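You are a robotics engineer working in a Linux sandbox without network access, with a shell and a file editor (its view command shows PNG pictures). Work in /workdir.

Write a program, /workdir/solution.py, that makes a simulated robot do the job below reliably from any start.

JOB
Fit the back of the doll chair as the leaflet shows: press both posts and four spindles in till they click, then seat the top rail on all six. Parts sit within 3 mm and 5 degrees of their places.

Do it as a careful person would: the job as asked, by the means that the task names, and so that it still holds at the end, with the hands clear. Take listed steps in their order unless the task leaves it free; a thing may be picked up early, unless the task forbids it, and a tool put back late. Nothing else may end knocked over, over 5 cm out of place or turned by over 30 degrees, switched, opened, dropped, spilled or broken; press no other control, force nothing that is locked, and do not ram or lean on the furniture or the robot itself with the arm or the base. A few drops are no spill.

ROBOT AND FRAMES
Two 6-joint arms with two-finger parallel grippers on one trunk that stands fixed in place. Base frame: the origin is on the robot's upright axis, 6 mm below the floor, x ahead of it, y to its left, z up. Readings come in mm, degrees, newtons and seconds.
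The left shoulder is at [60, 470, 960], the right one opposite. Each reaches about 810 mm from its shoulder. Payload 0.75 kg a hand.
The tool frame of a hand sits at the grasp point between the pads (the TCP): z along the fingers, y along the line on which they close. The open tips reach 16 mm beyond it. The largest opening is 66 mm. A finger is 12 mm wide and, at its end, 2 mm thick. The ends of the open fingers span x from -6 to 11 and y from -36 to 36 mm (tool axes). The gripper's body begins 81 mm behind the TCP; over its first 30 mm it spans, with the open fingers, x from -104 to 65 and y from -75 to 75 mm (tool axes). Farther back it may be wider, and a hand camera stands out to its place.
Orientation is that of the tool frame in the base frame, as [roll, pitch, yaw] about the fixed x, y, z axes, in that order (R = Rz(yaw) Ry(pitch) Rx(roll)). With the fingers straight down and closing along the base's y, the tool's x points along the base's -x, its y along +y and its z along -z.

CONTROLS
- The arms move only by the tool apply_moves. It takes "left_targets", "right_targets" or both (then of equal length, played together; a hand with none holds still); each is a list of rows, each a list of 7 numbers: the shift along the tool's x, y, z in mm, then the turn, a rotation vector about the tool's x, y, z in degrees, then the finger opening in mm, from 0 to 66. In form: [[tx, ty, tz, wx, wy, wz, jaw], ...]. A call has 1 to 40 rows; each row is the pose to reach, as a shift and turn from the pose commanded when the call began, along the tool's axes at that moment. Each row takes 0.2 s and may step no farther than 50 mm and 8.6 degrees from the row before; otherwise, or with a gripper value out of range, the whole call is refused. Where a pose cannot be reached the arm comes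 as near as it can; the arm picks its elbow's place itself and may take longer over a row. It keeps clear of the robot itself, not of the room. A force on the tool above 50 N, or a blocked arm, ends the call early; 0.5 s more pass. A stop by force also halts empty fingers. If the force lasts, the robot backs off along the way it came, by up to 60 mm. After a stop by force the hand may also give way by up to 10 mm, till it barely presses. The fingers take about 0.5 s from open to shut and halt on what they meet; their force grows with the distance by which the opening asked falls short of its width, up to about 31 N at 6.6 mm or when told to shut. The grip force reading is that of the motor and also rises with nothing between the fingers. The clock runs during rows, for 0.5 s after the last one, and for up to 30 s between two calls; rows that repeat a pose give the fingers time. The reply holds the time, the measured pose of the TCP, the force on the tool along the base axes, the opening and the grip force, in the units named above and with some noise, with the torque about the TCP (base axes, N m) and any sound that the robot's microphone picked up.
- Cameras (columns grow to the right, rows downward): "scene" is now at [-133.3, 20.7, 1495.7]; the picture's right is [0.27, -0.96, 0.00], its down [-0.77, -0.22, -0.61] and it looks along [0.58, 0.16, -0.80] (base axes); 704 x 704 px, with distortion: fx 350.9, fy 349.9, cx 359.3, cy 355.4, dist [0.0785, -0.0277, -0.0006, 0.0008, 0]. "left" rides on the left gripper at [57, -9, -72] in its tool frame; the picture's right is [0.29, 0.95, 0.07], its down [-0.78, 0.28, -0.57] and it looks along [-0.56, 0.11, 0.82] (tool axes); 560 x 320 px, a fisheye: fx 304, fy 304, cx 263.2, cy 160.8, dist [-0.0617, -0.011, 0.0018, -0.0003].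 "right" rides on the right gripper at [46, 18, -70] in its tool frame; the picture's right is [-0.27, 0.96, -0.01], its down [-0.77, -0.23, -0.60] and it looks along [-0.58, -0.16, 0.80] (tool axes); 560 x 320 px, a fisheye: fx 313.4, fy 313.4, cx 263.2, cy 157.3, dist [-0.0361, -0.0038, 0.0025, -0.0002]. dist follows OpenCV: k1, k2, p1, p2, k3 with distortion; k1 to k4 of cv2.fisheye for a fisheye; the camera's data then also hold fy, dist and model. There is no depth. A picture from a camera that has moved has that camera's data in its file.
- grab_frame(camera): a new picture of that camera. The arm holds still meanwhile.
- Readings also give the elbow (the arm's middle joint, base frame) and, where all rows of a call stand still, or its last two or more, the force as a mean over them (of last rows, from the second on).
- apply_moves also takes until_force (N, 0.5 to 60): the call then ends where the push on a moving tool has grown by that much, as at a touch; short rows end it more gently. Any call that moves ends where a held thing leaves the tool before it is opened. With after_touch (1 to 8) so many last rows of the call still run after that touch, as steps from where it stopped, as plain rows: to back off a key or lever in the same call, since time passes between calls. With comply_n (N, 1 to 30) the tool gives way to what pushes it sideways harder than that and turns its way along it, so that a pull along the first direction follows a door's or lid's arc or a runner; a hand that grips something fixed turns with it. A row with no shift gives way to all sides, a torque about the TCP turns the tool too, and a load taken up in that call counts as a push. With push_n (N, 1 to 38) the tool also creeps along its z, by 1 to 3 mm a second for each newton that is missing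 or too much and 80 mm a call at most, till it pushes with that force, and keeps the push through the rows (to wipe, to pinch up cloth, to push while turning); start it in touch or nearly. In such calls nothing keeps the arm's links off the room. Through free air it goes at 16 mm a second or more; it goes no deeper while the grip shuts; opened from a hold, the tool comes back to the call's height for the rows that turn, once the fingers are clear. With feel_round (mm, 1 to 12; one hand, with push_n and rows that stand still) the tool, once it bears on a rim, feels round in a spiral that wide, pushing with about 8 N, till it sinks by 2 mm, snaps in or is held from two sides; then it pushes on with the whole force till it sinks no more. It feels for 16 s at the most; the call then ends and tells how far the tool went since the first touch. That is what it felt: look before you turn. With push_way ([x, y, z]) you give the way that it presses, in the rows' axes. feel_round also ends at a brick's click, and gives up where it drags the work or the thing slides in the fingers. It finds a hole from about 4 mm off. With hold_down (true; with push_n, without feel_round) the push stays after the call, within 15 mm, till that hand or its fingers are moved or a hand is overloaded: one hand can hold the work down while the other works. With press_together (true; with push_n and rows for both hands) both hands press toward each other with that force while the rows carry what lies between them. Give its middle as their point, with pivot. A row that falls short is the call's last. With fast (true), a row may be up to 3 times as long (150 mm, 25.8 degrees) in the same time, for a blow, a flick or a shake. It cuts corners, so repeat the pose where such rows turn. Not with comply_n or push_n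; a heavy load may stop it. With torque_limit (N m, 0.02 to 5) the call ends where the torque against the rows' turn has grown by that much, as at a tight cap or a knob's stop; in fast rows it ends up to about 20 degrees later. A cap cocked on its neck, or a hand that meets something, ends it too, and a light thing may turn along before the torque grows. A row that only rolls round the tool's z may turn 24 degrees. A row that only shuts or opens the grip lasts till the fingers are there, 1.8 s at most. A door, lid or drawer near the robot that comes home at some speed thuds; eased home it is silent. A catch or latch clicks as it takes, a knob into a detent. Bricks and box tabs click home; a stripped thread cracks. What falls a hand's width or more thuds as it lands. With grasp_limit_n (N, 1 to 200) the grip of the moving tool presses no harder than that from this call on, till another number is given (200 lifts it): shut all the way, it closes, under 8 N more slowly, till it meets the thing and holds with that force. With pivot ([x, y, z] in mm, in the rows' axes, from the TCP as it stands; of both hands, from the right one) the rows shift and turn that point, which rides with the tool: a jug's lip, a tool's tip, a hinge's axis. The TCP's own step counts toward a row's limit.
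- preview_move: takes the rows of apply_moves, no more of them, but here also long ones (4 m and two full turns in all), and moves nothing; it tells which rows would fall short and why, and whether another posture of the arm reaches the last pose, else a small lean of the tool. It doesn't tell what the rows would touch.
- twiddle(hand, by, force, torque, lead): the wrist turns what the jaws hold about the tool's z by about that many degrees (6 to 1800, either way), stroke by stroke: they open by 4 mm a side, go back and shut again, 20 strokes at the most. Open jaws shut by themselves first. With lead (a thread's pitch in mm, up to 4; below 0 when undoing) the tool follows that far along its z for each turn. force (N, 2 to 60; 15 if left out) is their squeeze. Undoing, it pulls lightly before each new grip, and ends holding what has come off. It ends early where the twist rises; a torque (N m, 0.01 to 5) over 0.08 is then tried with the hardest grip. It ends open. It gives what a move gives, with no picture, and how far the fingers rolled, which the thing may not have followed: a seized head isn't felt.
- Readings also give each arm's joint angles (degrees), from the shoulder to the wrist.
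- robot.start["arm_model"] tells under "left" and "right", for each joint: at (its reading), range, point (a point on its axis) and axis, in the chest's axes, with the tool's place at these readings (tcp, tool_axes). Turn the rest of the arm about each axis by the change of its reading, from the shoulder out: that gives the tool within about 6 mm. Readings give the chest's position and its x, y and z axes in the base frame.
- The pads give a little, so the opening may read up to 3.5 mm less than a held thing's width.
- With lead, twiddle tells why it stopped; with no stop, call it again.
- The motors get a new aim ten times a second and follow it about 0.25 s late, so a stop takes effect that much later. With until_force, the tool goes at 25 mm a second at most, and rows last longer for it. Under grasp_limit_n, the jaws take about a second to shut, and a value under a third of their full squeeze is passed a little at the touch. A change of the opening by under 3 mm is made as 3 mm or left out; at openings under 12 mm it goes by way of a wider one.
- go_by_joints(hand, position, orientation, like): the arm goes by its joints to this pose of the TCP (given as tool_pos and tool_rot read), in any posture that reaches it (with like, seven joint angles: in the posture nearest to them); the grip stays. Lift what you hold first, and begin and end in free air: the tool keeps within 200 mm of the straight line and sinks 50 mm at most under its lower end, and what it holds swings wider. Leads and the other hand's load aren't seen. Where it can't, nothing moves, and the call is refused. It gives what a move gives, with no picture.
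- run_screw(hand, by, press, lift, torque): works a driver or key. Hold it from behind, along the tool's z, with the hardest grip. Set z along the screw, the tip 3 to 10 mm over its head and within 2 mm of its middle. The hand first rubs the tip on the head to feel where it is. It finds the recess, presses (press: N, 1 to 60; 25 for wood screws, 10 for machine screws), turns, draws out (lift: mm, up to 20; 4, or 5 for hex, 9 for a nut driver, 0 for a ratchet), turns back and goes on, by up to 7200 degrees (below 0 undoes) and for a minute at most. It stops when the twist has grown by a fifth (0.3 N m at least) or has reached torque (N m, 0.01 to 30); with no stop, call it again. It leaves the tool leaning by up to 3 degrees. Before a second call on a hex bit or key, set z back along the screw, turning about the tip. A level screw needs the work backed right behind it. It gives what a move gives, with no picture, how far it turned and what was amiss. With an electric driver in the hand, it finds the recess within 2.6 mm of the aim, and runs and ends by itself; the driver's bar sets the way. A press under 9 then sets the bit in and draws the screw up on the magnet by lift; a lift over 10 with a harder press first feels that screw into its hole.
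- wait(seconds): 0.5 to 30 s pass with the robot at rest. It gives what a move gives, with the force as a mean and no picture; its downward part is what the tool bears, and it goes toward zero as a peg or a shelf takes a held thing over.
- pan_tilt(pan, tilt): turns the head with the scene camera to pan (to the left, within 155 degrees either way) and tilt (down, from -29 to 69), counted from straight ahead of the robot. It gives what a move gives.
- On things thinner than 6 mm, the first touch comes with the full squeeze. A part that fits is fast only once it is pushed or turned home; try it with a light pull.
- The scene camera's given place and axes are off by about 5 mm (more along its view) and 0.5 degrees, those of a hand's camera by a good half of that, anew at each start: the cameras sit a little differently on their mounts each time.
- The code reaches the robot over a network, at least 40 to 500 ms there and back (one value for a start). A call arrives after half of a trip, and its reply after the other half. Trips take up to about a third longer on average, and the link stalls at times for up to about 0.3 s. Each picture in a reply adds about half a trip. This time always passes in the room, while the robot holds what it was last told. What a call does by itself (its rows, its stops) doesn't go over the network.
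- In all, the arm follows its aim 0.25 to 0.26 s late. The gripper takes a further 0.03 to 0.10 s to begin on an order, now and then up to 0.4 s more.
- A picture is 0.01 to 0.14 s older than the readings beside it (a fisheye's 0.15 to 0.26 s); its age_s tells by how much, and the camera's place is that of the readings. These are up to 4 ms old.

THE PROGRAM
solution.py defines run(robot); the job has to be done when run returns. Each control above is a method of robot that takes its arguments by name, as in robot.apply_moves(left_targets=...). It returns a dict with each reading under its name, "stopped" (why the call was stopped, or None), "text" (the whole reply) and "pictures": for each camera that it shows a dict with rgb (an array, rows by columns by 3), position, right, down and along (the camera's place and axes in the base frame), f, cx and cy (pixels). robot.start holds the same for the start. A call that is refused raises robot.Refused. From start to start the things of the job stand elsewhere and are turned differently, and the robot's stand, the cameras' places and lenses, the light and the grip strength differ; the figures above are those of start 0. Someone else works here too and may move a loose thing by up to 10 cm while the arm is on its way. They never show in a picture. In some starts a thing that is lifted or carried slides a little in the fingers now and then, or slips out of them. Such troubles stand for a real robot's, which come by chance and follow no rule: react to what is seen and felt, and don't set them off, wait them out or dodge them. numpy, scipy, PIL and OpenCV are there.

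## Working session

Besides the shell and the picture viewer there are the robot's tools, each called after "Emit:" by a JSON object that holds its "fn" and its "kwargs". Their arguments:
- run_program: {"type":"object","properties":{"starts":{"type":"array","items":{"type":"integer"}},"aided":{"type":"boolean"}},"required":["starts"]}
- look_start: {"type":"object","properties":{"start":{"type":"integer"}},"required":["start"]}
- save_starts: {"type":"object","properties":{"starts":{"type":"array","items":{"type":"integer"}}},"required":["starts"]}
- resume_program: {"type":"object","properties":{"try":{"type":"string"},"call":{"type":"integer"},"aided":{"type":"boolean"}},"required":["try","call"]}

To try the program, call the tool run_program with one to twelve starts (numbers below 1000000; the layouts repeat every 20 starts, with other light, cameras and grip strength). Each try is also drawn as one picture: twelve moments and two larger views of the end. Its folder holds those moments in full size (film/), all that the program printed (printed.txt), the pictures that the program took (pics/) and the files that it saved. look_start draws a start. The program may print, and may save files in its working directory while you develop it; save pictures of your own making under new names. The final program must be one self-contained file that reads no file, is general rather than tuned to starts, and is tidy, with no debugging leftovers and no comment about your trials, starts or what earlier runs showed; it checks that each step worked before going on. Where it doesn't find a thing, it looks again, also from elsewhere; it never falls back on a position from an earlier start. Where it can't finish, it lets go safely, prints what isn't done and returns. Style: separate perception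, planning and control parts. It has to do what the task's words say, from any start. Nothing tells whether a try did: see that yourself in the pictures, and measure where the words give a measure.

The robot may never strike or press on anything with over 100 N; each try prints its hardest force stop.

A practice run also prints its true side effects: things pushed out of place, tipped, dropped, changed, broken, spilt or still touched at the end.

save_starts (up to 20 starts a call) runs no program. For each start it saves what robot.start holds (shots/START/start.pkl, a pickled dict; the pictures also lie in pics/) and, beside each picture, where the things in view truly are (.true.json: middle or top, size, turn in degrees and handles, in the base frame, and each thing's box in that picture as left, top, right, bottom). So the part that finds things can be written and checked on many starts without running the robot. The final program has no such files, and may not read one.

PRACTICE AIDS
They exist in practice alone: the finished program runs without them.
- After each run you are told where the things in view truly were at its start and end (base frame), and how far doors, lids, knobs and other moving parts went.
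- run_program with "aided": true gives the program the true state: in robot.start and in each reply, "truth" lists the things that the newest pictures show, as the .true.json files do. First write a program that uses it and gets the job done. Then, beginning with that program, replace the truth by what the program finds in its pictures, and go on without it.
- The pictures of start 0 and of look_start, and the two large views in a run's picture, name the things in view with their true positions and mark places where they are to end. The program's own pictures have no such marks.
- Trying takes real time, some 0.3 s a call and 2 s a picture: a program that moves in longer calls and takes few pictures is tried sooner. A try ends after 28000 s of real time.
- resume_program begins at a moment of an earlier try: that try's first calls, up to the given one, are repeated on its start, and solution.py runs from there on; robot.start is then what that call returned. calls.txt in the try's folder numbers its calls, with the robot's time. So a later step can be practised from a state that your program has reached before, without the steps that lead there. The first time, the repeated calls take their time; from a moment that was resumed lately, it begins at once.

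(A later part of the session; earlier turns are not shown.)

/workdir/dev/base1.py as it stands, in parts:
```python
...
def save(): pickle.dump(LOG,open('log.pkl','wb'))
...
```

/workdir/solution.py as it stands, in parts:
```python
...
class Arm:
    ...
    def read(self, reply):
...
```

Emit:
{"fn": "run_program", "kwargs": {"starts": [60000,61001,62002,63003,64004,65005,66006,67007,68008,69009,70010,71011]}}

```text
start 60000: the program ran to its end; ended at 571 s after 301 calls; force stops 0; side effects: none; picture: runs/028_start60000/film.png
truly, at the start (base frame, mm): top rail middle [431.0, 339.0, 785.0], turned 84.0 degrees; back post middle [310.0, 364.0, 829.0], turned 92.0 degrees; back post middle [330.0, 290.0, 829.0], turned -105.0 degrees; spindle middle [417.0, -43.0, 829.0], turned 3.0 degrees; spindle middle [436.0, -117.0, 829.0], turned 164.0 degrees; spindle middle [509.0, -18.0, 829.0], turned 107.0 degrees; spindle middle [528.0, -92.0, 829.0], turned 23.0 degrees; doll chair middle [459.0, 136.0, 819.0], turned -75.0 degrees; chair work board middle [440.0, 132.0, 764.0], turned -75.0 degrees; folded teal t-shirt middle [597.0, -523.0, 775.0]; folded teal t-shirt middle [605.0, -522.0, 756.0]
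truly, at the end (base frame, mm): top rail middle [513.0, 150.0, 987.0], turned 105.0 degrees; back post middle [529.0, 87.0, 920.0], turned 152.0 degrees; back post middle [496.0, 213.0, 920.0], turned -24.0 degrees; spindle middle [522.0, 114.0, 920.0], turned 1.0 degrees; spindle middle [509.0, 162.0, 920.0], turned -176.0 degrees; spindle middle [516.0, 138.0, 920.0], turned 80.0 degrees; spindle middle [503.0, 186.0, 920.0], turned 65.0 degrees; doll chair middle [459.0, 136.0, 820.0], turned -75.0 degrees; chair work board middle [440.0, 132.0, 764.0], turned -75.0 degrees
All six sticks have clicked home and the top rail is seated.

start 61001: the program ran to its end; ended at 664 s after 348 calls; force stops 0; side effects: none; picture: runs/028_start61001/film.png
truly, at the start (base frame, mm): top rail middle [506.0, 186.0, 775.0], turned -78.0 degrees; back post middle [399.0, 273.0, 820.0], turned -152.0 degrees; back post middle [385.0, 197.0, 820.0], turned -21.0 degrees; spindle middle [322.0, -145.0, 820.0], turned 35.0 degrees; spindle middle [308.0, -222.0, 820.0], turned -28.0 degrees; spindle middle [417.0, -163.0, 820.0], turned -92.0 degrees; spindle middle [403.0, -239.0, 820.0], turned -133.0 degrees; doll chair middle [437.0, 0.0, 810.0], turned -100.0 degrees; chair work board middle [418.0, 4.0, 754.0], turned -100.0 degrees
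truly, at the end (base frame, mm): top rail middle [493.0, -10.0, 979.0], turned -100.0 degrees; back post middle [480.0, -74.0, 912.0], turned -137.0 degrees; back post middle [504.0, 55.0, 912.0], turned 39.0 degrees; spindle middle [486.0, -47.0, 912.0], turned 59.0 degrees; spindle middle [495.0, 3.0, 912.0], turned -57.0 degrees; spindle middle [490.0, -22.0, 912.0], turned -143.0 degrees; spindle middle [499.0, 27.0, 912.0], turned 159.0 degrees; chair leaflet middle [654.0, -339.0, 867.0], turned -100.0 degrees; doll chair middle [437.0, 1.0, 810.0], turned -100.0 degrees
All six sticks have clicked home and the top rail is seated.

start 62002: the program ran to its end; ended at 690 s after 315 calls; force stops 0; side effects: none; picture: runs/028_start62002/film.png
truly, at the start (base frame, mm): top rail middle [419.0, 337.0, 781.0], turned -74.0 degrees; back post middle [292.0, 363.0, 827.0], turned 136.0 degrees; back post middle [301.0, 284.0, 827.0], turned -44.0 degrees; spindle middle [339.0, -71.0, 827.0], turned 161.0 degrees; spindle middle [347.0, -150.0, 827.0], turned -19.0 degrees; spindle middle [437.0, -61.0, 827.0], turned -69.0 degrees; spindle middle [446.0, -140.0, 827.0], turned -119.0 degrees; doll chair middle [409.0, 106.0, 817.0], turned -84.0 degrees; folded teal t-shirt middle [430.0, -609.0, 770.0]; folded teal t-shirt middle [430.0, -601.0, 750.0]; chair work board middle [390.0, 104.0, 759.0], turned -84.0 degrees
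truly, at the end (base frame, mm): top rail middle [467.0, 111.0, 990.0], turned -84.0 degrees; back post middle [474.0, 45.0, 921.0], turned -172.0 degrees; back post middle [460.0, 179.0, 921.0], turned -6.0 degrees; spindle middle [471.0, 73.0, 921.0], turned 154.0 degrees; spindle middle [465.0, 125.0, 921.0], turned 0.0 degrees; spindle middle [468.0, 99.0, 921.0], turned -92.0 degrees; spindle middle [463.0, 150.0, 921.0], turned -80.0 degrees; doll chair middle [410.0, 106.0, 817.0], turned -84.0 degrees; chair work board middle [390.0, 104.0, 759.0], turned -84.0 degrees; folded teal t-shirt middle [430.0, -609.0, 770.0]
All six sticks have clicked home and the top rail is seated.

start 63003: the program ran to its end; ended at 627 s after 332 calls; force stops 0; side effects: none; picture: runs/028_start63003/film.png
truly, at the start (base frame, mm): top rail middle [523.0, 164.0, 776.0], turned -66.0 degrees; back post middle [390.0, 249.0, 822.0], turned -1.0 degrees; back post middle [388.0, 170.0, 822.0], turned 45.0 degrees; spindle middle [375.0, -186.0, 822.0], turned 179.0 degrees; spindle middle [373.0, -265.0, 822.0], turned 76.0 degrees; spindle middle [474.0, -189.0, 822.0], turned 115.0 degrees; spindle middle [472.0, -268.0, 822.0], turned 163.0 degrees; doll chair middle [470.0, -21.0, 812.0], turned -92.0 degrees; chair work board middle [450.0, -20.0, 755.0], turned -92.0 degrees
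truly, at the end (base frame, mm): top rail middle [528.0, -23.0, 985.0], turned -92.0 degrees; back post middle [530.0, 44.0, 916.0], turned -16.0 degrees; back post middle [525.0, -90.0, 916.0], turned -8.0 degrees; spindle middle [527.0, -36.0, 916.0], turned 132.0 degrees; spindle middle [528.0, -10.0, 916.0], turned 61.0 degrees; spindle middle [526.0, -61.0, 916.0], turned 27.0 degrees; spindle middle [529.0, 16.0, 916.0], turned 99.0 degrees; doll chair middle [470.0, -21.0, 812.0], turned -92.0 degrees
All six sticks have clicked home and the top rail is seated.

start 64004: the program ran to its end; ended at 678 s after 284 calls; force stops 0; side effects: none; picture: runs/028_start64004/film.png
truly, at the start (base frame, mm): top rail middle [473.0, 282.0, 773.0], turned -100.0 degrees; back post middle [362.0, 331.0, 819.0], turned -57.0 degrees; back post middle [357.0, 252.0, 819.0], turned 16.0 degrees; spindle middle [331.0, -104.0, 819.0], turned -23.0 degrees; spindle middle [325.0, -183.0, 819.0], turned -179.0 degrees; spindle middle [430.0, -111.0, 819.0], turned 138.0 degrees; spindle middle [424.0, -190.0, 819.0], turned 70.0 degrees; doll chair middle [432.0, 58.0, 809.0], turned -94.0 degrees; chair work board middle [412.0, 59.0, 752.0], turned -94.0 degrees
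truly, at the end (base frame, mm): top rail middle [489.0, 53.0, 982.0], turned -94.0 degrees; back post middle [485.0, -14.0, 913.0], turned 31.0 degrees; back post middle [494.0, 121.0, 913.0], turned 66.0 degrees; spindle middle [492.0, 92.0, 913.0], turned -3.0 degrees; spindle middle [487.0, 15.0, 913.0], turned -146.0 degrees; spindle middle [489.0, 41.0, 913.0], turned 70.0 degrees; spindle middle [490.0, 66.0, 913.0], turned 14.0 degrees; doll chair middle [432.0, 58.0, 809.0], turned -94.0 degrees
All six sticks have clicked home and the top rail is seated.

start 65005: the program ran to its end; ended at 628 s after 316 calls; force stops 0; side effects: none; picture: runs/028_start65005/film.png
truly, at the start (base frame, mm): top rail middle [484.0, 136.0, 781.0], turned 24.0 degrees; back post middle [400.0, 216.0, 824.0], turned 14.0 degrees; back post middle [385.0, 143.0, 824.0], turned -126.0 degrees; spindle middle [317.0, -186.0, 824.0], turned 158.0 degrees; spindle middle [302.0, -259.0, 824.0], turned -170.0 degrees; spindle middle [408.0, -205.0, 824.0], turned -55.0 degrees; spindle middle [393.0, -278.0, 824.0], turned 5.0 degrees; doll chair middle [431.0, -48.0, 814.0], turned -102.0 degrees; chair work board middle [413.0, -44.0, 761.0], turned -102.0 degrees
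truly, at the end (base frame, mm): top rail middle [484.0, -58.0, 977.0], turned -102.0 degrees; back post middle [497.0, 3.0, 913.0], turned -16.0 degrees; back post middle [471.0, -121.0, 913.0], turned -179.0 degrees; spindle middle [487.0, -47.0, 913.0], turned -173.0 degrees; spindle middle [492.0, -23.0, 913.0], turned 144.0 degrees; spindle middle [477.0, -94.0, 913.0], turned -156.0 degrees; spindle middle [482.0, -70.0, 913.0], turned -37.0 degrees; chair leaflet middle [611.0, -368.0, 871.0], turned -100.0 degrees; doll chair middle [431.0, -48.0, 815.0], turned -102.0 degrees
All six sticks have clicked home and the top rail is seated.

start 66006: the program ran to its end; ended at 681 s after 336 calls; force stops 0; side effects: none; picture: runs/028_start66006/film.png
truly, at the start (base frame, mm): top rail middle [518.0, 294.0, 788.0], turned -87.0 degrees; back post middle [407.0, 360.0, 833.0], turned -179.0 degrees; back post middle [411.0, 282.0, 833.0], turned -85.0 degrees; spindle middle [428.0, -70.0, 833.0], turned 45.0 degrees; spindle middle [432.0, -148.0, 833.0], turned -157.0 degrees; spindle middle [526.0, -65.0, 833.0], turned 168.0 degrees; spindle middle [530.0, -144.0, 833.0], turned -118.0 degrees; doll chair middle [508.0, 100.0, 823.0], turned -87.0 degrees; folded teal t-shirt middle [512.0, -599.0, 777.0]; folded teal t-shirt middle [519.0, -594.0, 757.0]; chair work board middle [489.0, 99.0, 767.0], turned -87.0 degrees
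truly, at the end (base frame, mm): top rail middle [566.0, 102.0, 994.0], turned -87.0 degrees; back post middle [568.0, 37.0, 926.0], turned -168.0 degrees; back post middle [562.0, 170.0, 926.0], turned -78.0 degrees; spindle middle [563.0, 141.0, 926.0], turned 65.0 degrees; spindle middle [567.0, 65.0, 926.0], turned -125.0 degrees; spindle middle [564.0, 116.0, 926.0], turned -159.0 degrees; spindle middle [566.0, 90.0, 926.0], turned -161.0 degrees; doll chair middle [508.0, 100.0, 823.0], turned -87.0 degrees
All six sticks have clicked home and the top rail is seated.

start 67007: the program ran to its end; ended at 684 s after 318 calls; force stops 0; side effects: none; picture: runs/028_start67007/film.png
truly, at the start (base frame, mm): top rail middle [447.0, 258.0, 782.0], turned 3.0 degrees; back post middle [319.0, 309.0, 825.0], turned 100.0 degrees; back post middle [330.0, 235.0, 825.0], turned 149.0 degrees; spindle middle [382.0, -97.0, 825.0], turned 70.0 degrees; spindle middle [393.0, -171.0, 825.0], turned 60.0 degrees; spindle middle [474.0, -83.0, 825.0], turned 68.0 degrees; spindle middle [486.0, -157.0, 825.0], turned -48.0 degrees; doll chair middle [441.0, 73.0, 815.0], turned -81.0 degrees; chair work board middle [422.0, 70.0, 762.0], turned -81.0 degrees
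truly, at the end (base frame, mm): top rail middle [494.0, 80.0, 979.0], turned -81.0 degrees; back post middle [504.0, 18.0, 914.0], turned 165.0 degrees; back post middle [485.0, 144.0, 914.0], turned -165.0 degrees; spindle middle [500.0, 45.0, 914.0], turned 89.0 degrees; spindle middle [489.0, 117.0, 914.0], turned 7.0 degrees; spindle middle [496.0, 69.0, 914.0], turned 14.0 degrees; spindle middle [492.0, 93.0, 914.0], turned -84.0 degrees; doll chair middle [441.0, 73.0, 816.0], turned -81.0 degrees
All six sticks have clicked home and the top rail is seated.

start 68008: the program ran to its end; ended at 600 s after 295 calls; force stops 0; side effects: none; picture: runs/028_start68008/film.png
truly, at the start (base frame, mm): top rail middle [453.0, 370.0, 783.0], turned -8.0 degrees; back post middle [334.0, 392.0, 826.0], turned -149.0 degrees; back post middle [345.0, 318.0, 826.0], turned 75.0 degrees; spindle middle [395.0, -14.0, 826.0], turned -53.0 degrees; spindle middle [406.0, -87.0, 826.0], turned -151.0 degrees; spindle middle [487.0, 0.0, 826.0], turned 136.0 degrees; spindle middle [498.0, -73.0, 826.0], turned -180.0 degrees; folded teal t-shirt middle [506.0, -565.0, 775.0]; folded teal t-shirt middle [504.0, -557.0, 755.0]; doll chair middle [454.0, 156.0, 817.0], turned -81.0 degrees; chair work board middle [435.0, 153.0, 763.0], turned -81.0 degrees
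truly, at the end (base frame, mm): top rail middle [508.0, 163.0, 980.0], turned -81.0 degrees; back post middle [517.0, 101.0, 915.0], turned -103.0 degrees; back post middle [498.0, 226.0, 915.0], turned 138.0 degrees; spindle middle [513.0, 128.0, 915.0], turned -70.0 degrees; spindle middle [506.0, 176.0, 915.0], turned -157.0 degrees; spindle middle [509.0, 152.0, 915.0], turned 103.0 degrees; spindle middle [502.0, 200.0, 915.0], turned -155.0 degrees; doll chair middle [454.0, 156.0, 817.0], turned -81.0 degrees; chair work board middle [436.0, 153.0, 763.0], turned -81.0 degrees; folded teal t-shirt middle [506.0, -565.0, 775.0]
All six sticks have clicked home and the top rail is seated.

start 69009: the program ran to its end; ended at 558 s after 285 calls; force stops 0; side effects: none; picture: runs/028_start69009/film.png
truly, at the start (base frame, mm): top rail middle [450.0, 289.0, 786.0], turned 87.0 degrees; back post middle [322.0, 334.0, 831.0], turned -154.0 degrees; back post middle [337.0, 258.0, 831.0], turned 124.0 degrees; spindle middle [402.0, -83.0, 831.0], turned 143.0 degrees; spindle middle [417.0, -159.0, 831.0], turned 67.0 degrees; spindle middle [497.0, -65.0, 831.0], turned 156.0 degrees; spindle middle [511.0, -141.0, 831.0], turned 113.0 degrees; doll chair middle [456.0, 94.0, 820.0], turned -79.0 degrees; folded teal t-shirt middle [585.0, -576.0, 776.0]; chair work board middle [438.0, 91.0, 765.0], turned -79.0 degrees; folded teal t-shirt middle [593.0, -572.0, 756.0]
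truly, at the end (base frame, mm): top rail middle [512.0, 104.0, 989.0], turned 101.0 degrees; back post middle [524.0, 40.0, 922.0], turned -96.0 degrees; back post middle [499.0, 169.0, 922.0], turned 172.0 degrees; spindle middle [504.0, 142.0, 922.0], turned 170.0 degrees; spindle middle [509.0, 117.0, 922.0], turned 119.0 degrees; spindle middle [519.0, 68.0, 922.0], turned 70.0 degrees; spindle middle [514.0, 93.0, 922.0], turned 66.0 degrees; doll chair middle [457.0, 94.0, 821.0], turned -79.0 degrees
All six sticks have clicked home and the top rail is seated.

start 70010: the program ran to its end; ended at 632 s after 307 calls; force stops 0; side effects: none; picture: runs/028_start70010/film.png
truly, at the start (base frame, mm): top rail middle [432.0, 290.0, 776.0], turned 180.0 degrees; back post middle [300.0, 324.0, 820.0], turned -133.0 degrees; back post middle [306.0, 248.0, 820.0], turned 2.0 degrees; spindle middle [334.0, -96.0, 820.0], turned -159.0 degrees; spindle middle [340.0, -172.0, 820.0], turned -164.0 degrees; spindle middle [429.0, -88.0, 820.0], turned -159.0 degrees; spindle middle [435.0, -165.0, 820.0], turned 149.0 degrees; doll chair middle [407.0, 73.0, 810.0], turned -85.0 degrees; chair work board middle [387.0, 72.0, 755.0], turned -85.0 degrees; chair leaflet middle [663.0, -49.0, 866.0], turned -85.0 degrees
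truly, at the end (base frame, mm): top rail middle [462.0, 77.0, 978.0], turned 95.0 degrees; back post middle [467.0, 13.0, 911.0], turned -79.0 degrees; back post middle [457.0, 143.0, 911.0], turned 73.0 degrees; spindle middle [459.0, 115.0, 911.0], turned -134.0 degrees; spindle middle [461.0, 90.0, 911.0], turned -135.0 degrees; spindle middle [465.0, 40.0, 911.0], turned 109.0 degrees; spindle middle [463.0, 65.0, 911.0], turned 114.0 degrees; doll chair middle [407.0, 73.0, 811.0], turned -85.0 degrees
All six sticks have clicked home and the top rail is seated.

start 71011: the program ran to its end; ended at 580 s after 282 calls; force stops 0; side effects: none; picture: runs/028_start71011/film.png
truly, at the start (base frame, mm): top rail middle [458.0, 314.0, 786.0], turned 94.0 degrees; back post middle [328.0, 349.0, 830.0], turned 19.0 degrees; back post middle [331.0, 272.0, 830.0], turned -50.0 degrees; spindle middle [347.0, -75.0, 830.0], turned -71.0 degrees; spindle middle [351.0, -152.0, 830.0], turned 24.0 degrees; spindle middle [444.0, -71.0, 830.0], turned -93.0 degrees; spindle middle [447.0, -148.0, 830.0], turned -51.0 degrees; doll chair middle [426.0, 93.0, 820.0], turned -87.0 degrees; chair work board middle [407.0, 92.0, 765.0], turned -87.0 degrees
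truly, at the end (base frame, mm): top rail middle [483.0, 95.0, 989.0], turned 93.0 degrees; back post middle [485.0, 30.0, 922.0], turned 64.0 degrees; back post middle [479.0, 161.0, 922.0], turned -38.0 degrees; spindle middle [484.0, 58.0, 922.0], turned -77.0 degrees; spindle middle [482.0, 108.0, 922.0], turned 39.0 degrees; spindle middle [483.0, 83.0, 922.0], turned -124.0 degrees; spindle middle [481.0, 133.0, 922.0], turned -8.0 degrees; doll chair middle [426.0, 93.0, 821.0], turned -87.0 degrees; folded teal t-shirt middle [436.0, -605.0, 776.0]; chair work board middle [407.0, 92.0, 765.0], turned -87.0 degrees; folded teal t-shirt middle [437.0, -596.0, 756.0]
All six sticks have clicked home and the top rail is seated.
```

```bash
cd /workdir && md5sum solution.py && python - <<'EOF'
import ast,re,collections
s=open('solution.py').read();t=ast.parse(s)
words=collections.Counter(re.findall(r'[A-Za-z_]\w*',s))
defs=set()
for n in ast.walk(t):
    if isinstance(n,(ast.FunctionDef,ast.ClassDef)):defs.add(n.name)
    if isinstance(n,ast.Name) and isinstance(n.ctx,ast.Store):defs.add(n.id)
    if isinstance(n,ast.Attribute) and isinstance(n.ctx,ast.Store):defs.add(n.attr)
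    if isinstance(n,ast.alias):defs.add(n.asname or n.name)
print('used once:',[d for d in defs if words[d]==1])
for f in ast.walk(t):
    if isinstance(f,ast.FunctionDef):
        st={n.id for n in ast.walk(f) if isinstance(n,ast.Name) and isinstance(n.ctx,ast.Store)}|{a.arg for a in f.args.args}
        ld={n.id for n in ast.walk(f) if isinstance(n,ast.Name) and isinstance(n.ctx,ast.Load)}
        if st-ld-{'_','self'}:print(f.name,st-ld-{'_','self'})
print('longest line',max(map(len,s.split('\n'))))
EOF
grep -n "print(\|open(\|sleep\|imwrite" solution.py; ls runs/028_start71011 runs/028_start71011/film
```

```text
d0d71ef9d4b2008215c0cf0042d1918d  solution.py
used once: ['run']
edges {'up'}
edges {'up', 'eye'}
longest line 120
2109:                print(f"Trouble: {trouble}.")
2130:        print(f"Not fitted: {left}." if left else "All six sticks have clicked home and the top rail is seated.")
runs/028_start71011:
calls.txt
film
film.png
pics
printed.txt
solution.py

runs/028_start71011/film:
00_0s.png
01_29s.png
02_58s.png
03_99s.png
04_122s.png
05_157s.png
06_199s.png
07_244s.png
08_305s.png
09_392s.png
10_479s.png
11_580s.png
```

View /workdir/runs/028_start71011/film.png

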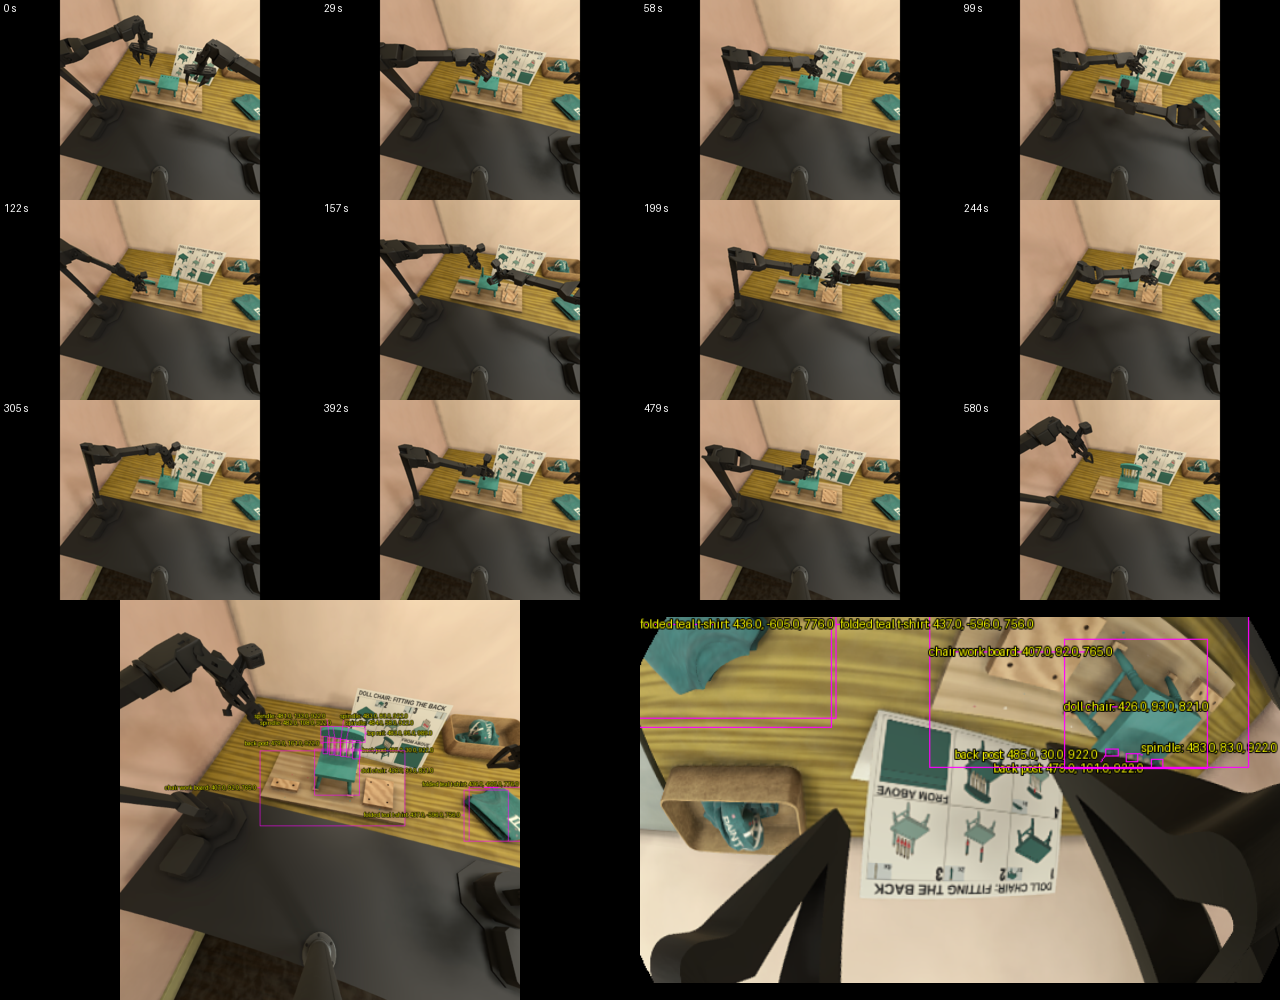

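```bash
cd /workdir && md5sum solution.py && wc -l solution.py
```

```text
d0d71ef9d4b2008215c0cf0042d1918d  solution.py
2134 solution.py
```

Emit:
{"fn": "run_program", "kwargs": {"starts": [72012,73013,74014,75015,76016,77017,78018,79019]}}

```text
start 72012: the program ran to its end; ended at 688 s after 336 calls; force stops 0; side effects: none; picture: runs/029_start72012/film.png
truly, at the start (base frame, mm): top rail middle [623.0, 239.0, 770.0], turned 88.0 degrees; back post middle [506.0, 331.0, 814.0], turned -153.0 degrees; back post middle [491.0, 257.0, 814.0], turned -157.0 degrees; spindle middle [425.0, -76.0, 814.0], turned 49.0 degrees; spindle middle [410.0, -150.0, 814.0], turned 83.0 degrees; spindle middle [517.0, -95.0, 814.0], turned -159.0 degrees; spindle middle [503.0, -169.0, 814.0], turned 113.0 degrees; doll chair middle [539.0, 64.0, 804.0], turned -101.0 degrees; chair work board middle [521.0, 68.0, 750.0], turned -101.0 degrees
truly, at the end (base frame, mm): top rail middle [593.0, 54.0, 969.0], turned 79.0 degrees; back post middle [581.0, -9.0, 904.0], turned -126.0 degrees; back post middle [606.0, 117.0, 904.0], turned -134.0 degrees; spindle middle [600.0, 90.0, 904.0], turned 73.0 degrees; spindle middle [586.0, 18.0, 904.0], turned 83.0 degrees; spindle middle [591.0, 42.0, 904.0], turned 131.0 degrees; spindle middle [596.0, 66.0, 904.0], turned 62.0 degrees; doll chair middle [540.0, 64.0, 804.0], turned -101.0 degrees
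All six sticks have clicked home and the top rail is seated.

start 73013: the program ran to its end; ended at 719 s after 327 calls; force stops 0; side effects: none; picture: runs/029_start73013/film.png
truly, at the start (base frame, mm): top rail middle [509.0, 245.0, 778.0], turned -144.0 degrees; back post middle [391.0, 271.0, 822.0], turned 150.0 degrees; back post middle [397.0, 197.0, 822.0], turned -99.0 degrees; spindle middle [427.0, -138.0, 822.0], turned 104.0 degrees; spindle middle [433.0, -212.0, 822.0], turned 143.0 degrees; spindle middle [520.0, -130.0, 822.0], turned 29.0 degrees; spindle middle [526.0, -204.0, 822.0], turned 111.0 degrees; doll chair middle [497.0, 28.0, 812.0], turned -85.0 degrees; chair work board middle [478.0, 26.0, 758.0], turned -85.0 degrees
truly, at the end (base frame, mm): top rail middle [551.0, 32.0, 976.0], turned 95.0 degrees; back post middle [556.0, -31.0, 911.0], turned 170.0 degrees; back post middle [545.0, 95.0, 911.0], turned -80.0 degrees; spindle middle [552.0, 20.0, 911.0], turned 67.0 degrees; spindle middle [547.0, 69.0, 911.0], turned 93.0 degrees; spindle middle [554.0, -4.0, 911.0], turned -52.0 degrees; spindle middle [550.0, 44.0, 911.0], turned 67.0 degrees; doll chair middle [497.0, 28.0, 812.0], turned -85.0 degrees
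All six sticks have clicked home and the top rail is seated.

start 74014: the program ran to its end; ended at 582 s after 285 calls; force stops 0; side effects: none; picture: runs/029_start74014/film.png
truly, at the start (base frame, mm): top rail middle [476.0, 258.0, 777.0], turned -145.0 degrees; back post middle [355.0, 298.0, 822.0], turned 64.0 degrees; back post middle [354.0, 221.0, 822.0], turned 131.0 degrees; spindle middle [353.0, -125.0, 822.0], turned -76.0 degrees; spindle middle [353.0, -202.0, 822.0], turned 114.0 degrees; spindle middle [449.0, -125.0, 822.0], turned -13.0 degrees; spindle middle [449.0, -202.0, 822.0], turned -87.0 degrees; doll chair middle [440.0, 38.0, 812.0], turned -90.0 degrees; chair work board middle [421.0, 38.0, 757.0], turned -90.0 degrees; chair leaflet middle [705.0, -178.0, 861.0], turned -88.0 degrees
truly, at the end (base frame, mm): top rail middle [496.0, 37.0, 980.0], turned 90.0 degrees; back post middle [496.0, -28.0, 913.0], turned 67.0 degrees; back post middle [497.0, 103.0, 913.0], turned 179.0 degrees; spindle middle [496.0, 0.0, 913.0], turned -43.0 degrees; spindle middle [496.0, 50.0, 913.0], turned 70.0 degrees; spindle middle [496.0, 25.0, 913.0], turned -70.0 degrees; spindle middle [496.0, 75.0, 913.0], turned -149.0 degrees; doll chair middle [441.0, 38.0, 812.0], turned -90.0 degrees
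All six sticks have clicked home and the top rail is seated.

start 75015: the program ran to its end; ended at 687 s after 310 calls; force stops 0; side effects: none; picture: runs/029_start75015/film.png
truly, at the start (base frame, mm): top rail middle [505.0, 213.0, 781.0], turned -63.0 degrees; back post middle [379.0, 259.0, 825.0], turned 54.0 degrees; back post middle [377.0, 184.0, 825.0], turned -23.0 degrees; spindle middle [370.0, -152.0, 825.0], turned 174.0 degrees; spindle middle [368.0, -227.0, 825.0], turned -152.0 degrees; spindle middle [463.0, -154.0, 825.0], turned -10.0 degrees; spindle middle [462.0, -229.0, 825.0], turned -141.0 degrees; doll chair middle [457.0, 5.0, 815.0], turned -91.0 degrees; chair work board middle [439.0, 6.0, 761.0], turned -91.0 degrees
truly, at the end (base frame, mm): top rail middle [512.0, 3.0, 978.0], turned -91.0 degrees; back post middle [510.0, -60.0, 913.0], turned 95.0 degrees; back post middle [513.0, 67.0, 913.0], turned 29.0 degrees; spindle middle [511.0, -33.0, 913.0], turned -153.0 degrees; spindle middle [513.0, 40.0, 913.0], turned -134.0 degrees; spindle middle [511.0, -8.0, 913.0], turned -71.0 degrees; spindle middle [512.0, 16.0, 913.0], turned -147.0 degrees; doll chair middle [458.0, 5.0, 815.0], turned -91.0 degrees
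All six sticks have clicked home and the top rail is seated.

start 76016: the program ran to its end; ended at 657 s after 274 calls; force stops 0; side effects: none; picture: runs/029_start76016/film.png
truly, at the start (base frame, mm): top rail middle [394.0, 298.0, 772.0], turned -65.0 degrees; back post middle [252.0, 354.0, 816.0], turned -140.0 degrees; back post middle [261.0, 278.0, 816.0], turned -122.0 degrees; spindle middle [300.0, -64.0, 816.0], turned 51.0 degrees; spindle middle [308.0, -140.0, 816.0], turned 51.0 degrees; spindle middle [395.0, -54.0, 816.0], turned -88.0 degrees; spindle middle [403.0, -130.0, 816.0], turned -79.0 degrees; doll chair middle [367.0, 107.0, 806.0], turned -84.0 degrees; chair work board middle [348.0, 105.0, 751.0], turned -84.0 degrees; chair leaflet middle [652.0, -104.0, 859.0], turned -82.0 degrees
truly, at the end (base frame, mm): top rail middle [423.0, 112.0, 974.0], turned -84.0 degrees; back post middle [429.0, 48.0, 907.0], turned -80.0 degrees; back post middle [415.0, 177.0, 907.0], turned -55.0 degrees; spindle middle [426.0, 76.0, 907.0], turned 12.0 degrees; spindle middle [421.0, 125.0, 907.0], turned 58.0 degrees; spindle middle [424.0, 100.0, 907.0], turned -108.0 degrees; spindle middle [418.0, 150.0, 907.0], turned -46.0 degrees; doll chair middle [367.0, 107.0, 807.0], turned -84.0 degrees; chair work board middle [348.0, 105.0, 751.0], turned -84.0 degrees; folded teal t-shirt middle [408.0, -606.0, 762.0]
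All six sticks have clicked home and the top rail is seated.

start 77017: the program ran to its end; ended at 632 s after 314 calls; force stops 0; side effects: none; picture: runs/029_start77017/film.png
truly, at the start (base frame, mm): top rail middle [488.0, 290.0, 771.0], turned 135.0 degrees; back post middle [349.0, 324.0, 817.0], turned 15.0 degrees; back post middle [355.0, 245.0, 817.0], turned 119.0 degrees; spindle middle [379.0, -110.0, 817.0], turned 78.0 degrees; spindle middle [385.0, -188.0, 817.0], turned -149.0 degrees; spindle middle [478.0, -103.0, 817.0], turned 92.0 degrees; spindle middle [483.0, -181.0, 817.0], turned 148.0 degrees; doll chair middle [456.0, 64.0, 807.0], turned -86.0 degrees; chair work board middle [436.0, 63.0, 750.0], turned -86.0 degrees
truly, at the end (base frame, mm): top rail middle [514.0, 67.0, 979.0], turned 94.0 degrees; back post middle [518.0, 1.0, 911.0], turned 57.0 degrees; back post middle [509.0, 135.0, 911.0], turned 100.0 degrees; spindle middle [516.0, 30.0, 911.0], turned 91.0 degrees; spindle middle [513.0, 81.0, 911.0], turned 166.0 degrees; spindle middle [514.0, 55.0, 911.0], turned 38.0 degrees; spindle middle [511.0, 106.0, 911.0], turned 96.0 degrees; doll chair middle [456.0, 64.0, 807.0], turned -86.0 degrees
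All six sticks have clicked home and the top rail is seated.

start 78018: the program ran to its end; ended at 534 s after 291 calls; force stops 0; side effects: none; picture: runs/029_start78018/film.png
truly, at the start (base frame, mm): top rail middle [451.0, 201.0, 769.0], turned -63.0 degrees; back post middle [353.0, 267.0, 814.0], turned 77.0 degrees; back post middle [341.0, 191.0, 814.0], turned -90.0 degrees; spindle middle [283.0, -147.0, 814.0], turned -179.0 degrees; spindle middle [271.0, -222.0, 814.0], turned -85.0 degrees; spindle middle [377.0, -163.0, 814.0], turned -88.0 degrees; spindle middle [365.0, -238.0, 814.0], turned 97.0 degrees; doll chair middle [395.0, -2.0, 804.0], turned -100.0 degrees; chair work board middle [376.0, 2.0, 749.0], turned -100.0 degrees
truly, at the end (base frame, mm): top rail middle [450.0, -11.0, 971.0], turned -100.0 degrees; back post middle [439.0, -75.0, 904.0], turned 93.0 degrees; back post middle [461.0, 53.0, 904.0], turned -142.0 degrees; spindle middle [444.0, -48.0, 904.0], turned -149.0 degrees; spindle middle [456.0, 26.0, 904.0], turned -122.0 degrees; spindle middle [448.0, -23.0, 904.0], turned -162.0 degrees; spindle middle [452.0, 1.0, 904.0], turned 77.0 degrees; chair leaflet middle [612.0, -312.0, 862.0], turned -94.0 degrees; doll chair middle [395.0, -2.0, 804.0], turned -100.0 degrees
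All six sticks have clicked home and the top rail is seated.

start 79019: the program ran to its end; ended at 516 s after 262 calls; force stops 0; side effects: none; picture: runs/029_start79019/film.png
truly, at the start (base frame, mm): top rail middle [460.0, 256.0, 770.0], turned 53.0 degrees; back post middle [349.0, 318.0, 815.0], turned -114.0 degrees; back post middle [357.0, 241.0, 815.0], turned 116.0 degrees; spindle middle [393.0, -104.0, 815.0], turned -39.0 degrees; spindle middle [401.0, -181.0, 815.0], turned -40.0 degrees; spindle middle [489.0, -94.0, 815.0], turned -103.0 degrees; spindle middle [497.0, -171.0, 815.0], turned -19.0 degrees; doll chair middle [463.0, 68.0, 805.0], turned -84.0 degrees; chair work board middle [443.0, 66.0, 750.0], turned -84.0 degrees
truly, at the end (base frame, mm): top rail middle [518.0, 74.0, 974.0], turned 96.0 degrees; back post middle [525.0, 9.0, 907.0], turned -57.0 degrees; back post middle [511.0, 139.0, 907.0], turned -178.0 degrees; spindle middle [522.0, 36.0, 907.0], turned -26.0 degrees; spindle middle [514.0, 111.0, 907.0], turned -94.0 degrees; spindle middle [520.0, 61.0, 907.0], turned -159.0 degrees; spindle middle [517.0, 86.0, 907.0], turned -55.0 degrees; doll chair middle [463.0, 68.0, 805.0], turned -84.0 degrees
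All six sticks have clicked home and the top rail is seated.
```

```bash
cd /workdir && for d in runs/028_* runs/029_*; do echo "== $d: $(cat $d/printed.txt | tr '\n' '|')"; done; ls runs/029_start72012 runs/029_start72012/film; head -5 runs/029_start72012/calls.txt; grep -il "thud" runs/028_*/calls.txt runs/029_*/calls.txt
```

```text
== runs/028_start60000: All six sticks have clicked home and the top rail is seated.|
== runs/028_start61001: All six sticks have clicked home and the top rail is seated.|
== runs/028_start62002: All six sticks have clicked home and the top rail is seated.|
== runs/028_start63003: All six sticks have clicked home and the top rail is seated.|
== runs/028_start64004: All six sticks have clicked home and the top rail is seated.|
== runs/028_start65005: All six sticks have clicked home and the top rail is seated.|
== runs/028_start66006: All six sticks have clicked home and the top rail is seated.|
== runs/028_start67007: All six sticks have clicked home and the top rail is seated.|
== runs/028_start68008: All six sticks have clicked home and the top rail is seated.|
== runs/028_start69009: All six sticks have clicked home and the top rail is seated.|
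== runs/028_start70010: All six sticks have clicked home and the top rail is seated.|
== runs/028_start71011: All six sticks have clicked home and the top rail is seated.|
== runs/029_start72012: All six sticks have clicked home and the top rail is seated.|
== runs/029_start73013: All six sticks have clicked home and the top rail is seated.|
== runs/029_start74014: All six sticks have clicked home and the top rail is seated.|
== runs/029_start75015: All six sticks have clicked home and the top rail is seated.|
== runs/029_start76016: All six sticks have clicked home and the top rail is seated.|
== runs/029_start77017: All six sticks have clicked home and the top rail is seated.|
== runs/029_start78018: All six sticks have clicked home and the top rail is seated.|
== runs/029_start79019: All six sticks have clicked home and the top rail is seated.|
runs/029_start72012:
calls.txt
film
film.png
pics
printed.txt
solution.py

runs/029_start72012/film:
00_0s.png
01_38s.png
02_67s.png
03_106s.png
04_156s.png
05_192s.png
06_257s.png
07_303s.png
08_412s.png
09_547s.png
10_595s.png
11_688s.png
1 2.3 s go_by_joints
2 4.1 s go_by_joints
3 4.2 s grab_frame
4 16.7 s apply_moves
5 16.8 s grab_frame
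```

View /workdir/runs/029_start76016/film.png

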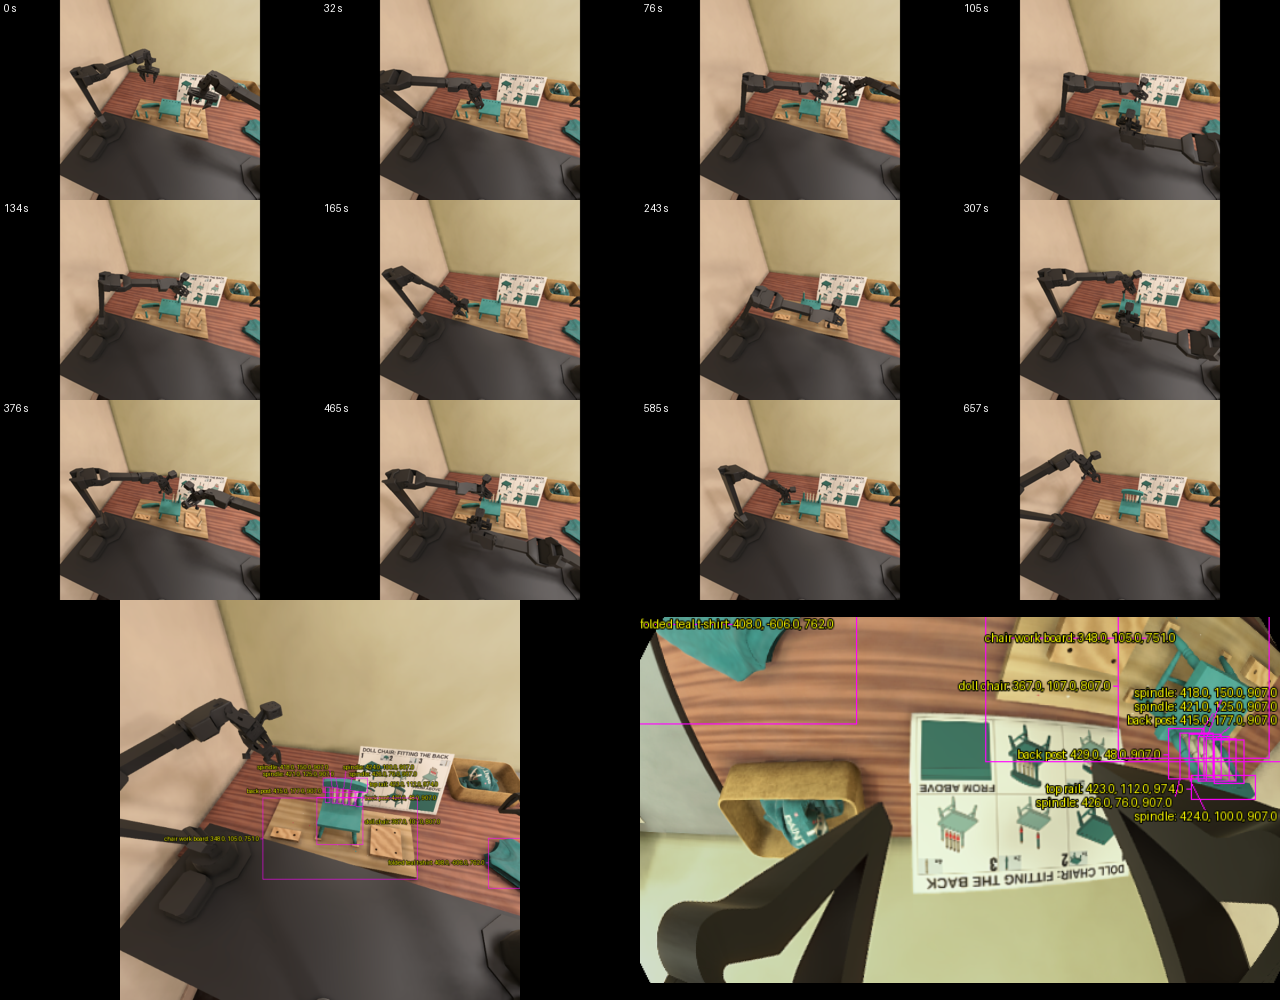

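```bash
cd /workdir && md5sum solution.py runs/029_start79019/solution.py && cat > /tmp/endcheck.py <<'EOF'
import numpy as np, glob
from PIL import Image, ImageDraw
E = {
72012: ([593,54,969],79,-101,[[581,-9,904],[606,117,904]],[[600,90,904],[586,18,904],[591,42,904],[596,66,904]]),
73013: ([551,32,976],95,-85,[[556,-31,911],[545,95,911]],[[552,20,911],[547,69,911],[554,-4,911],[550,44,911]]),
74014: ([496,37,980],90,-90,[[496,-28,913],[497,103,913]],[[496,0,913],[496,50,913],[496,25,913],[496,75,913]]),
75015: ([512,3,978],-91,-91,[[510,-60,913],[513,67,913]],[[511,-33,913],[513,40,913],[511,-8,913],[512,16,913]]),
76016: ([423,112,974],-84,-84,[[429,48,907],[415,177,907]],[[426,76,907],[421,125,907],[424,100,907],[418,150,907]]),
77017: ([514,67,979],94,-86,[[518,1,911],[509,135,911]],[[516,30,911],[513,81,911],[514,55,911],[511,106,911]]),
78018: ([450,-11,971],-100,-100,[[439,-75,904],[461,53,904]],[[444,-48,904],[456,26,904],[448,-23,904],[452,1,904]]),
79019: ([518,74,974],96,-84,[[525,9,907],[511,139,907]],[[522,36,907],[514,111,907],[520,61,907],[517,86,907]]),
}
for s,(r,ra,ca,p,sp) in E.items():
    r=np.array(r,float);p=np.array(p,float);sp=np.array(sp,float)
    m=p.mean(0);u=p[1]-p[0];L=np.linalg.norm(u);u/=L;n=np.array([-u[1],u[0],0])
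    print(s,'span %.1f'%L,'rail off %.1f'%np.linalg.norm((r-m)[:2]),'rail above %.0f (ratio %.3f)'%(r[2]-m[2],(r[2]-m[2])/L),
          'turn',(ra-ca+90)%180-90,'spindle off row %.1f'%np.abs((sp-m)@n).max(),'dz',np.ptp(np.r_[p[:,2],sp[:,2]]))
ims=[]
for d in sorted(glob.glob('runs/029_*')):
    f=sorted(glob.glob(d+'/film/*.png'))[-1]
    im=Image.open(f).convert('RGB');w,h=im.size
    im=im.crop((int(w*.2),int(h*.2),int(w*.85),int(h*.85))).resize((440,440))
    ImageDraw.Draw(im).text((4,4),d[-5:],fill='yellow');ims.append(im)
M=Image.new('RGB',(1760,880))
for i,im in enumerate(ims): M.paste(im,(440*(i%4),440*(i//4)))
M.save('/tmp/ends_029.png')
EOF
python3 /tmp/endcheck.py
```

```text
d0d71ef9d4b2008215c0cf0042d1918d  solution.py
d0d71ef9d4b2008215c0cf0042d1918d  runs/029_start79019/solution.py
72012 span 128.5 rail off 0.5 rail above 65 (ratio 0.506) turn 0 spindle off row 0.6 dz 0.0
73013 span 126.5 rail off 0.5 rail above 65 (ratio 0.514) turn 0 spindle off row 0.5 dz 0.0
74014 span 131.0 rail off 0.7 rail above 67 (ratio 0.511) turn 0 spindle off row 0.8 dz 0.0
75015 span 127.0 rail off 0.7 rail above 65 (ratio 0.512) turn 0 spindle off row 0.6 dz 0.0
76016 span 129.8 rail off 1.1 rail above 67 (ratio 0.516) turn 0 spindle off row 0.6 dz 0.0
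77017 span 134.3 rail off 1.1 rail above 68 (ratio 0.506) turn 0 spindle off row 0.4 dz 0.0
78018 span 129.9 rail off 0.0 rail above 67 (ratio 0.516) turn 0 spindle off row 0.4 dz 0.0
79019 span 130.8 rail off 0.0 rail above 67 (ratio 0.512) turn 0 spindle off row 0.6 dz 0.0
```

View /tmp/ends_029.png

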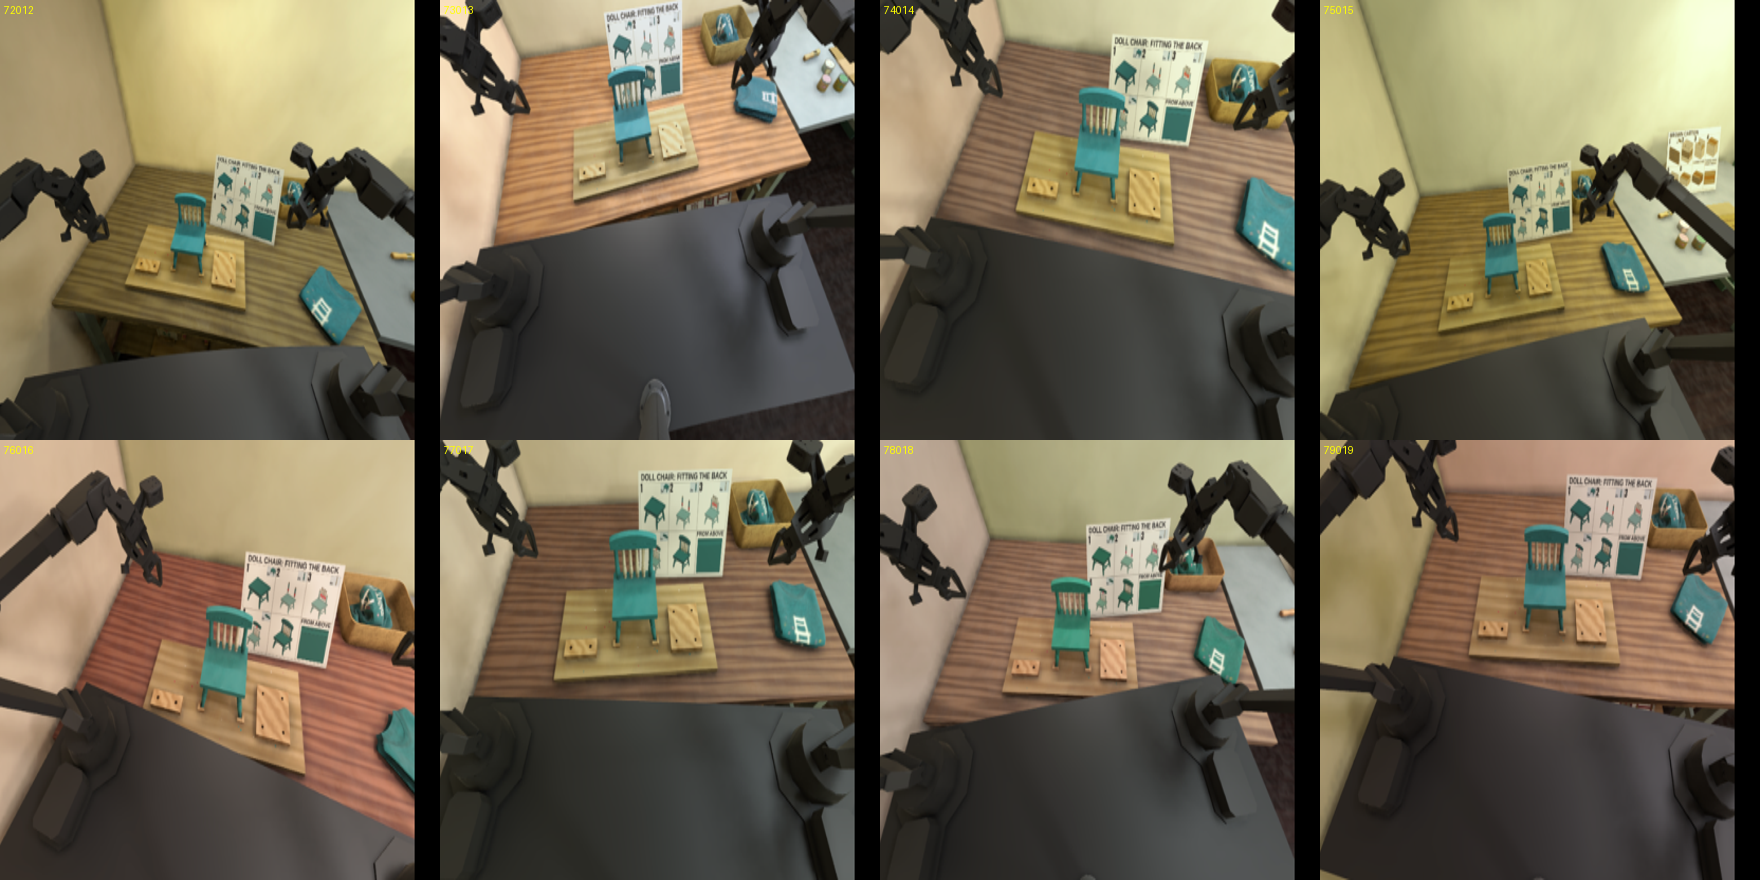

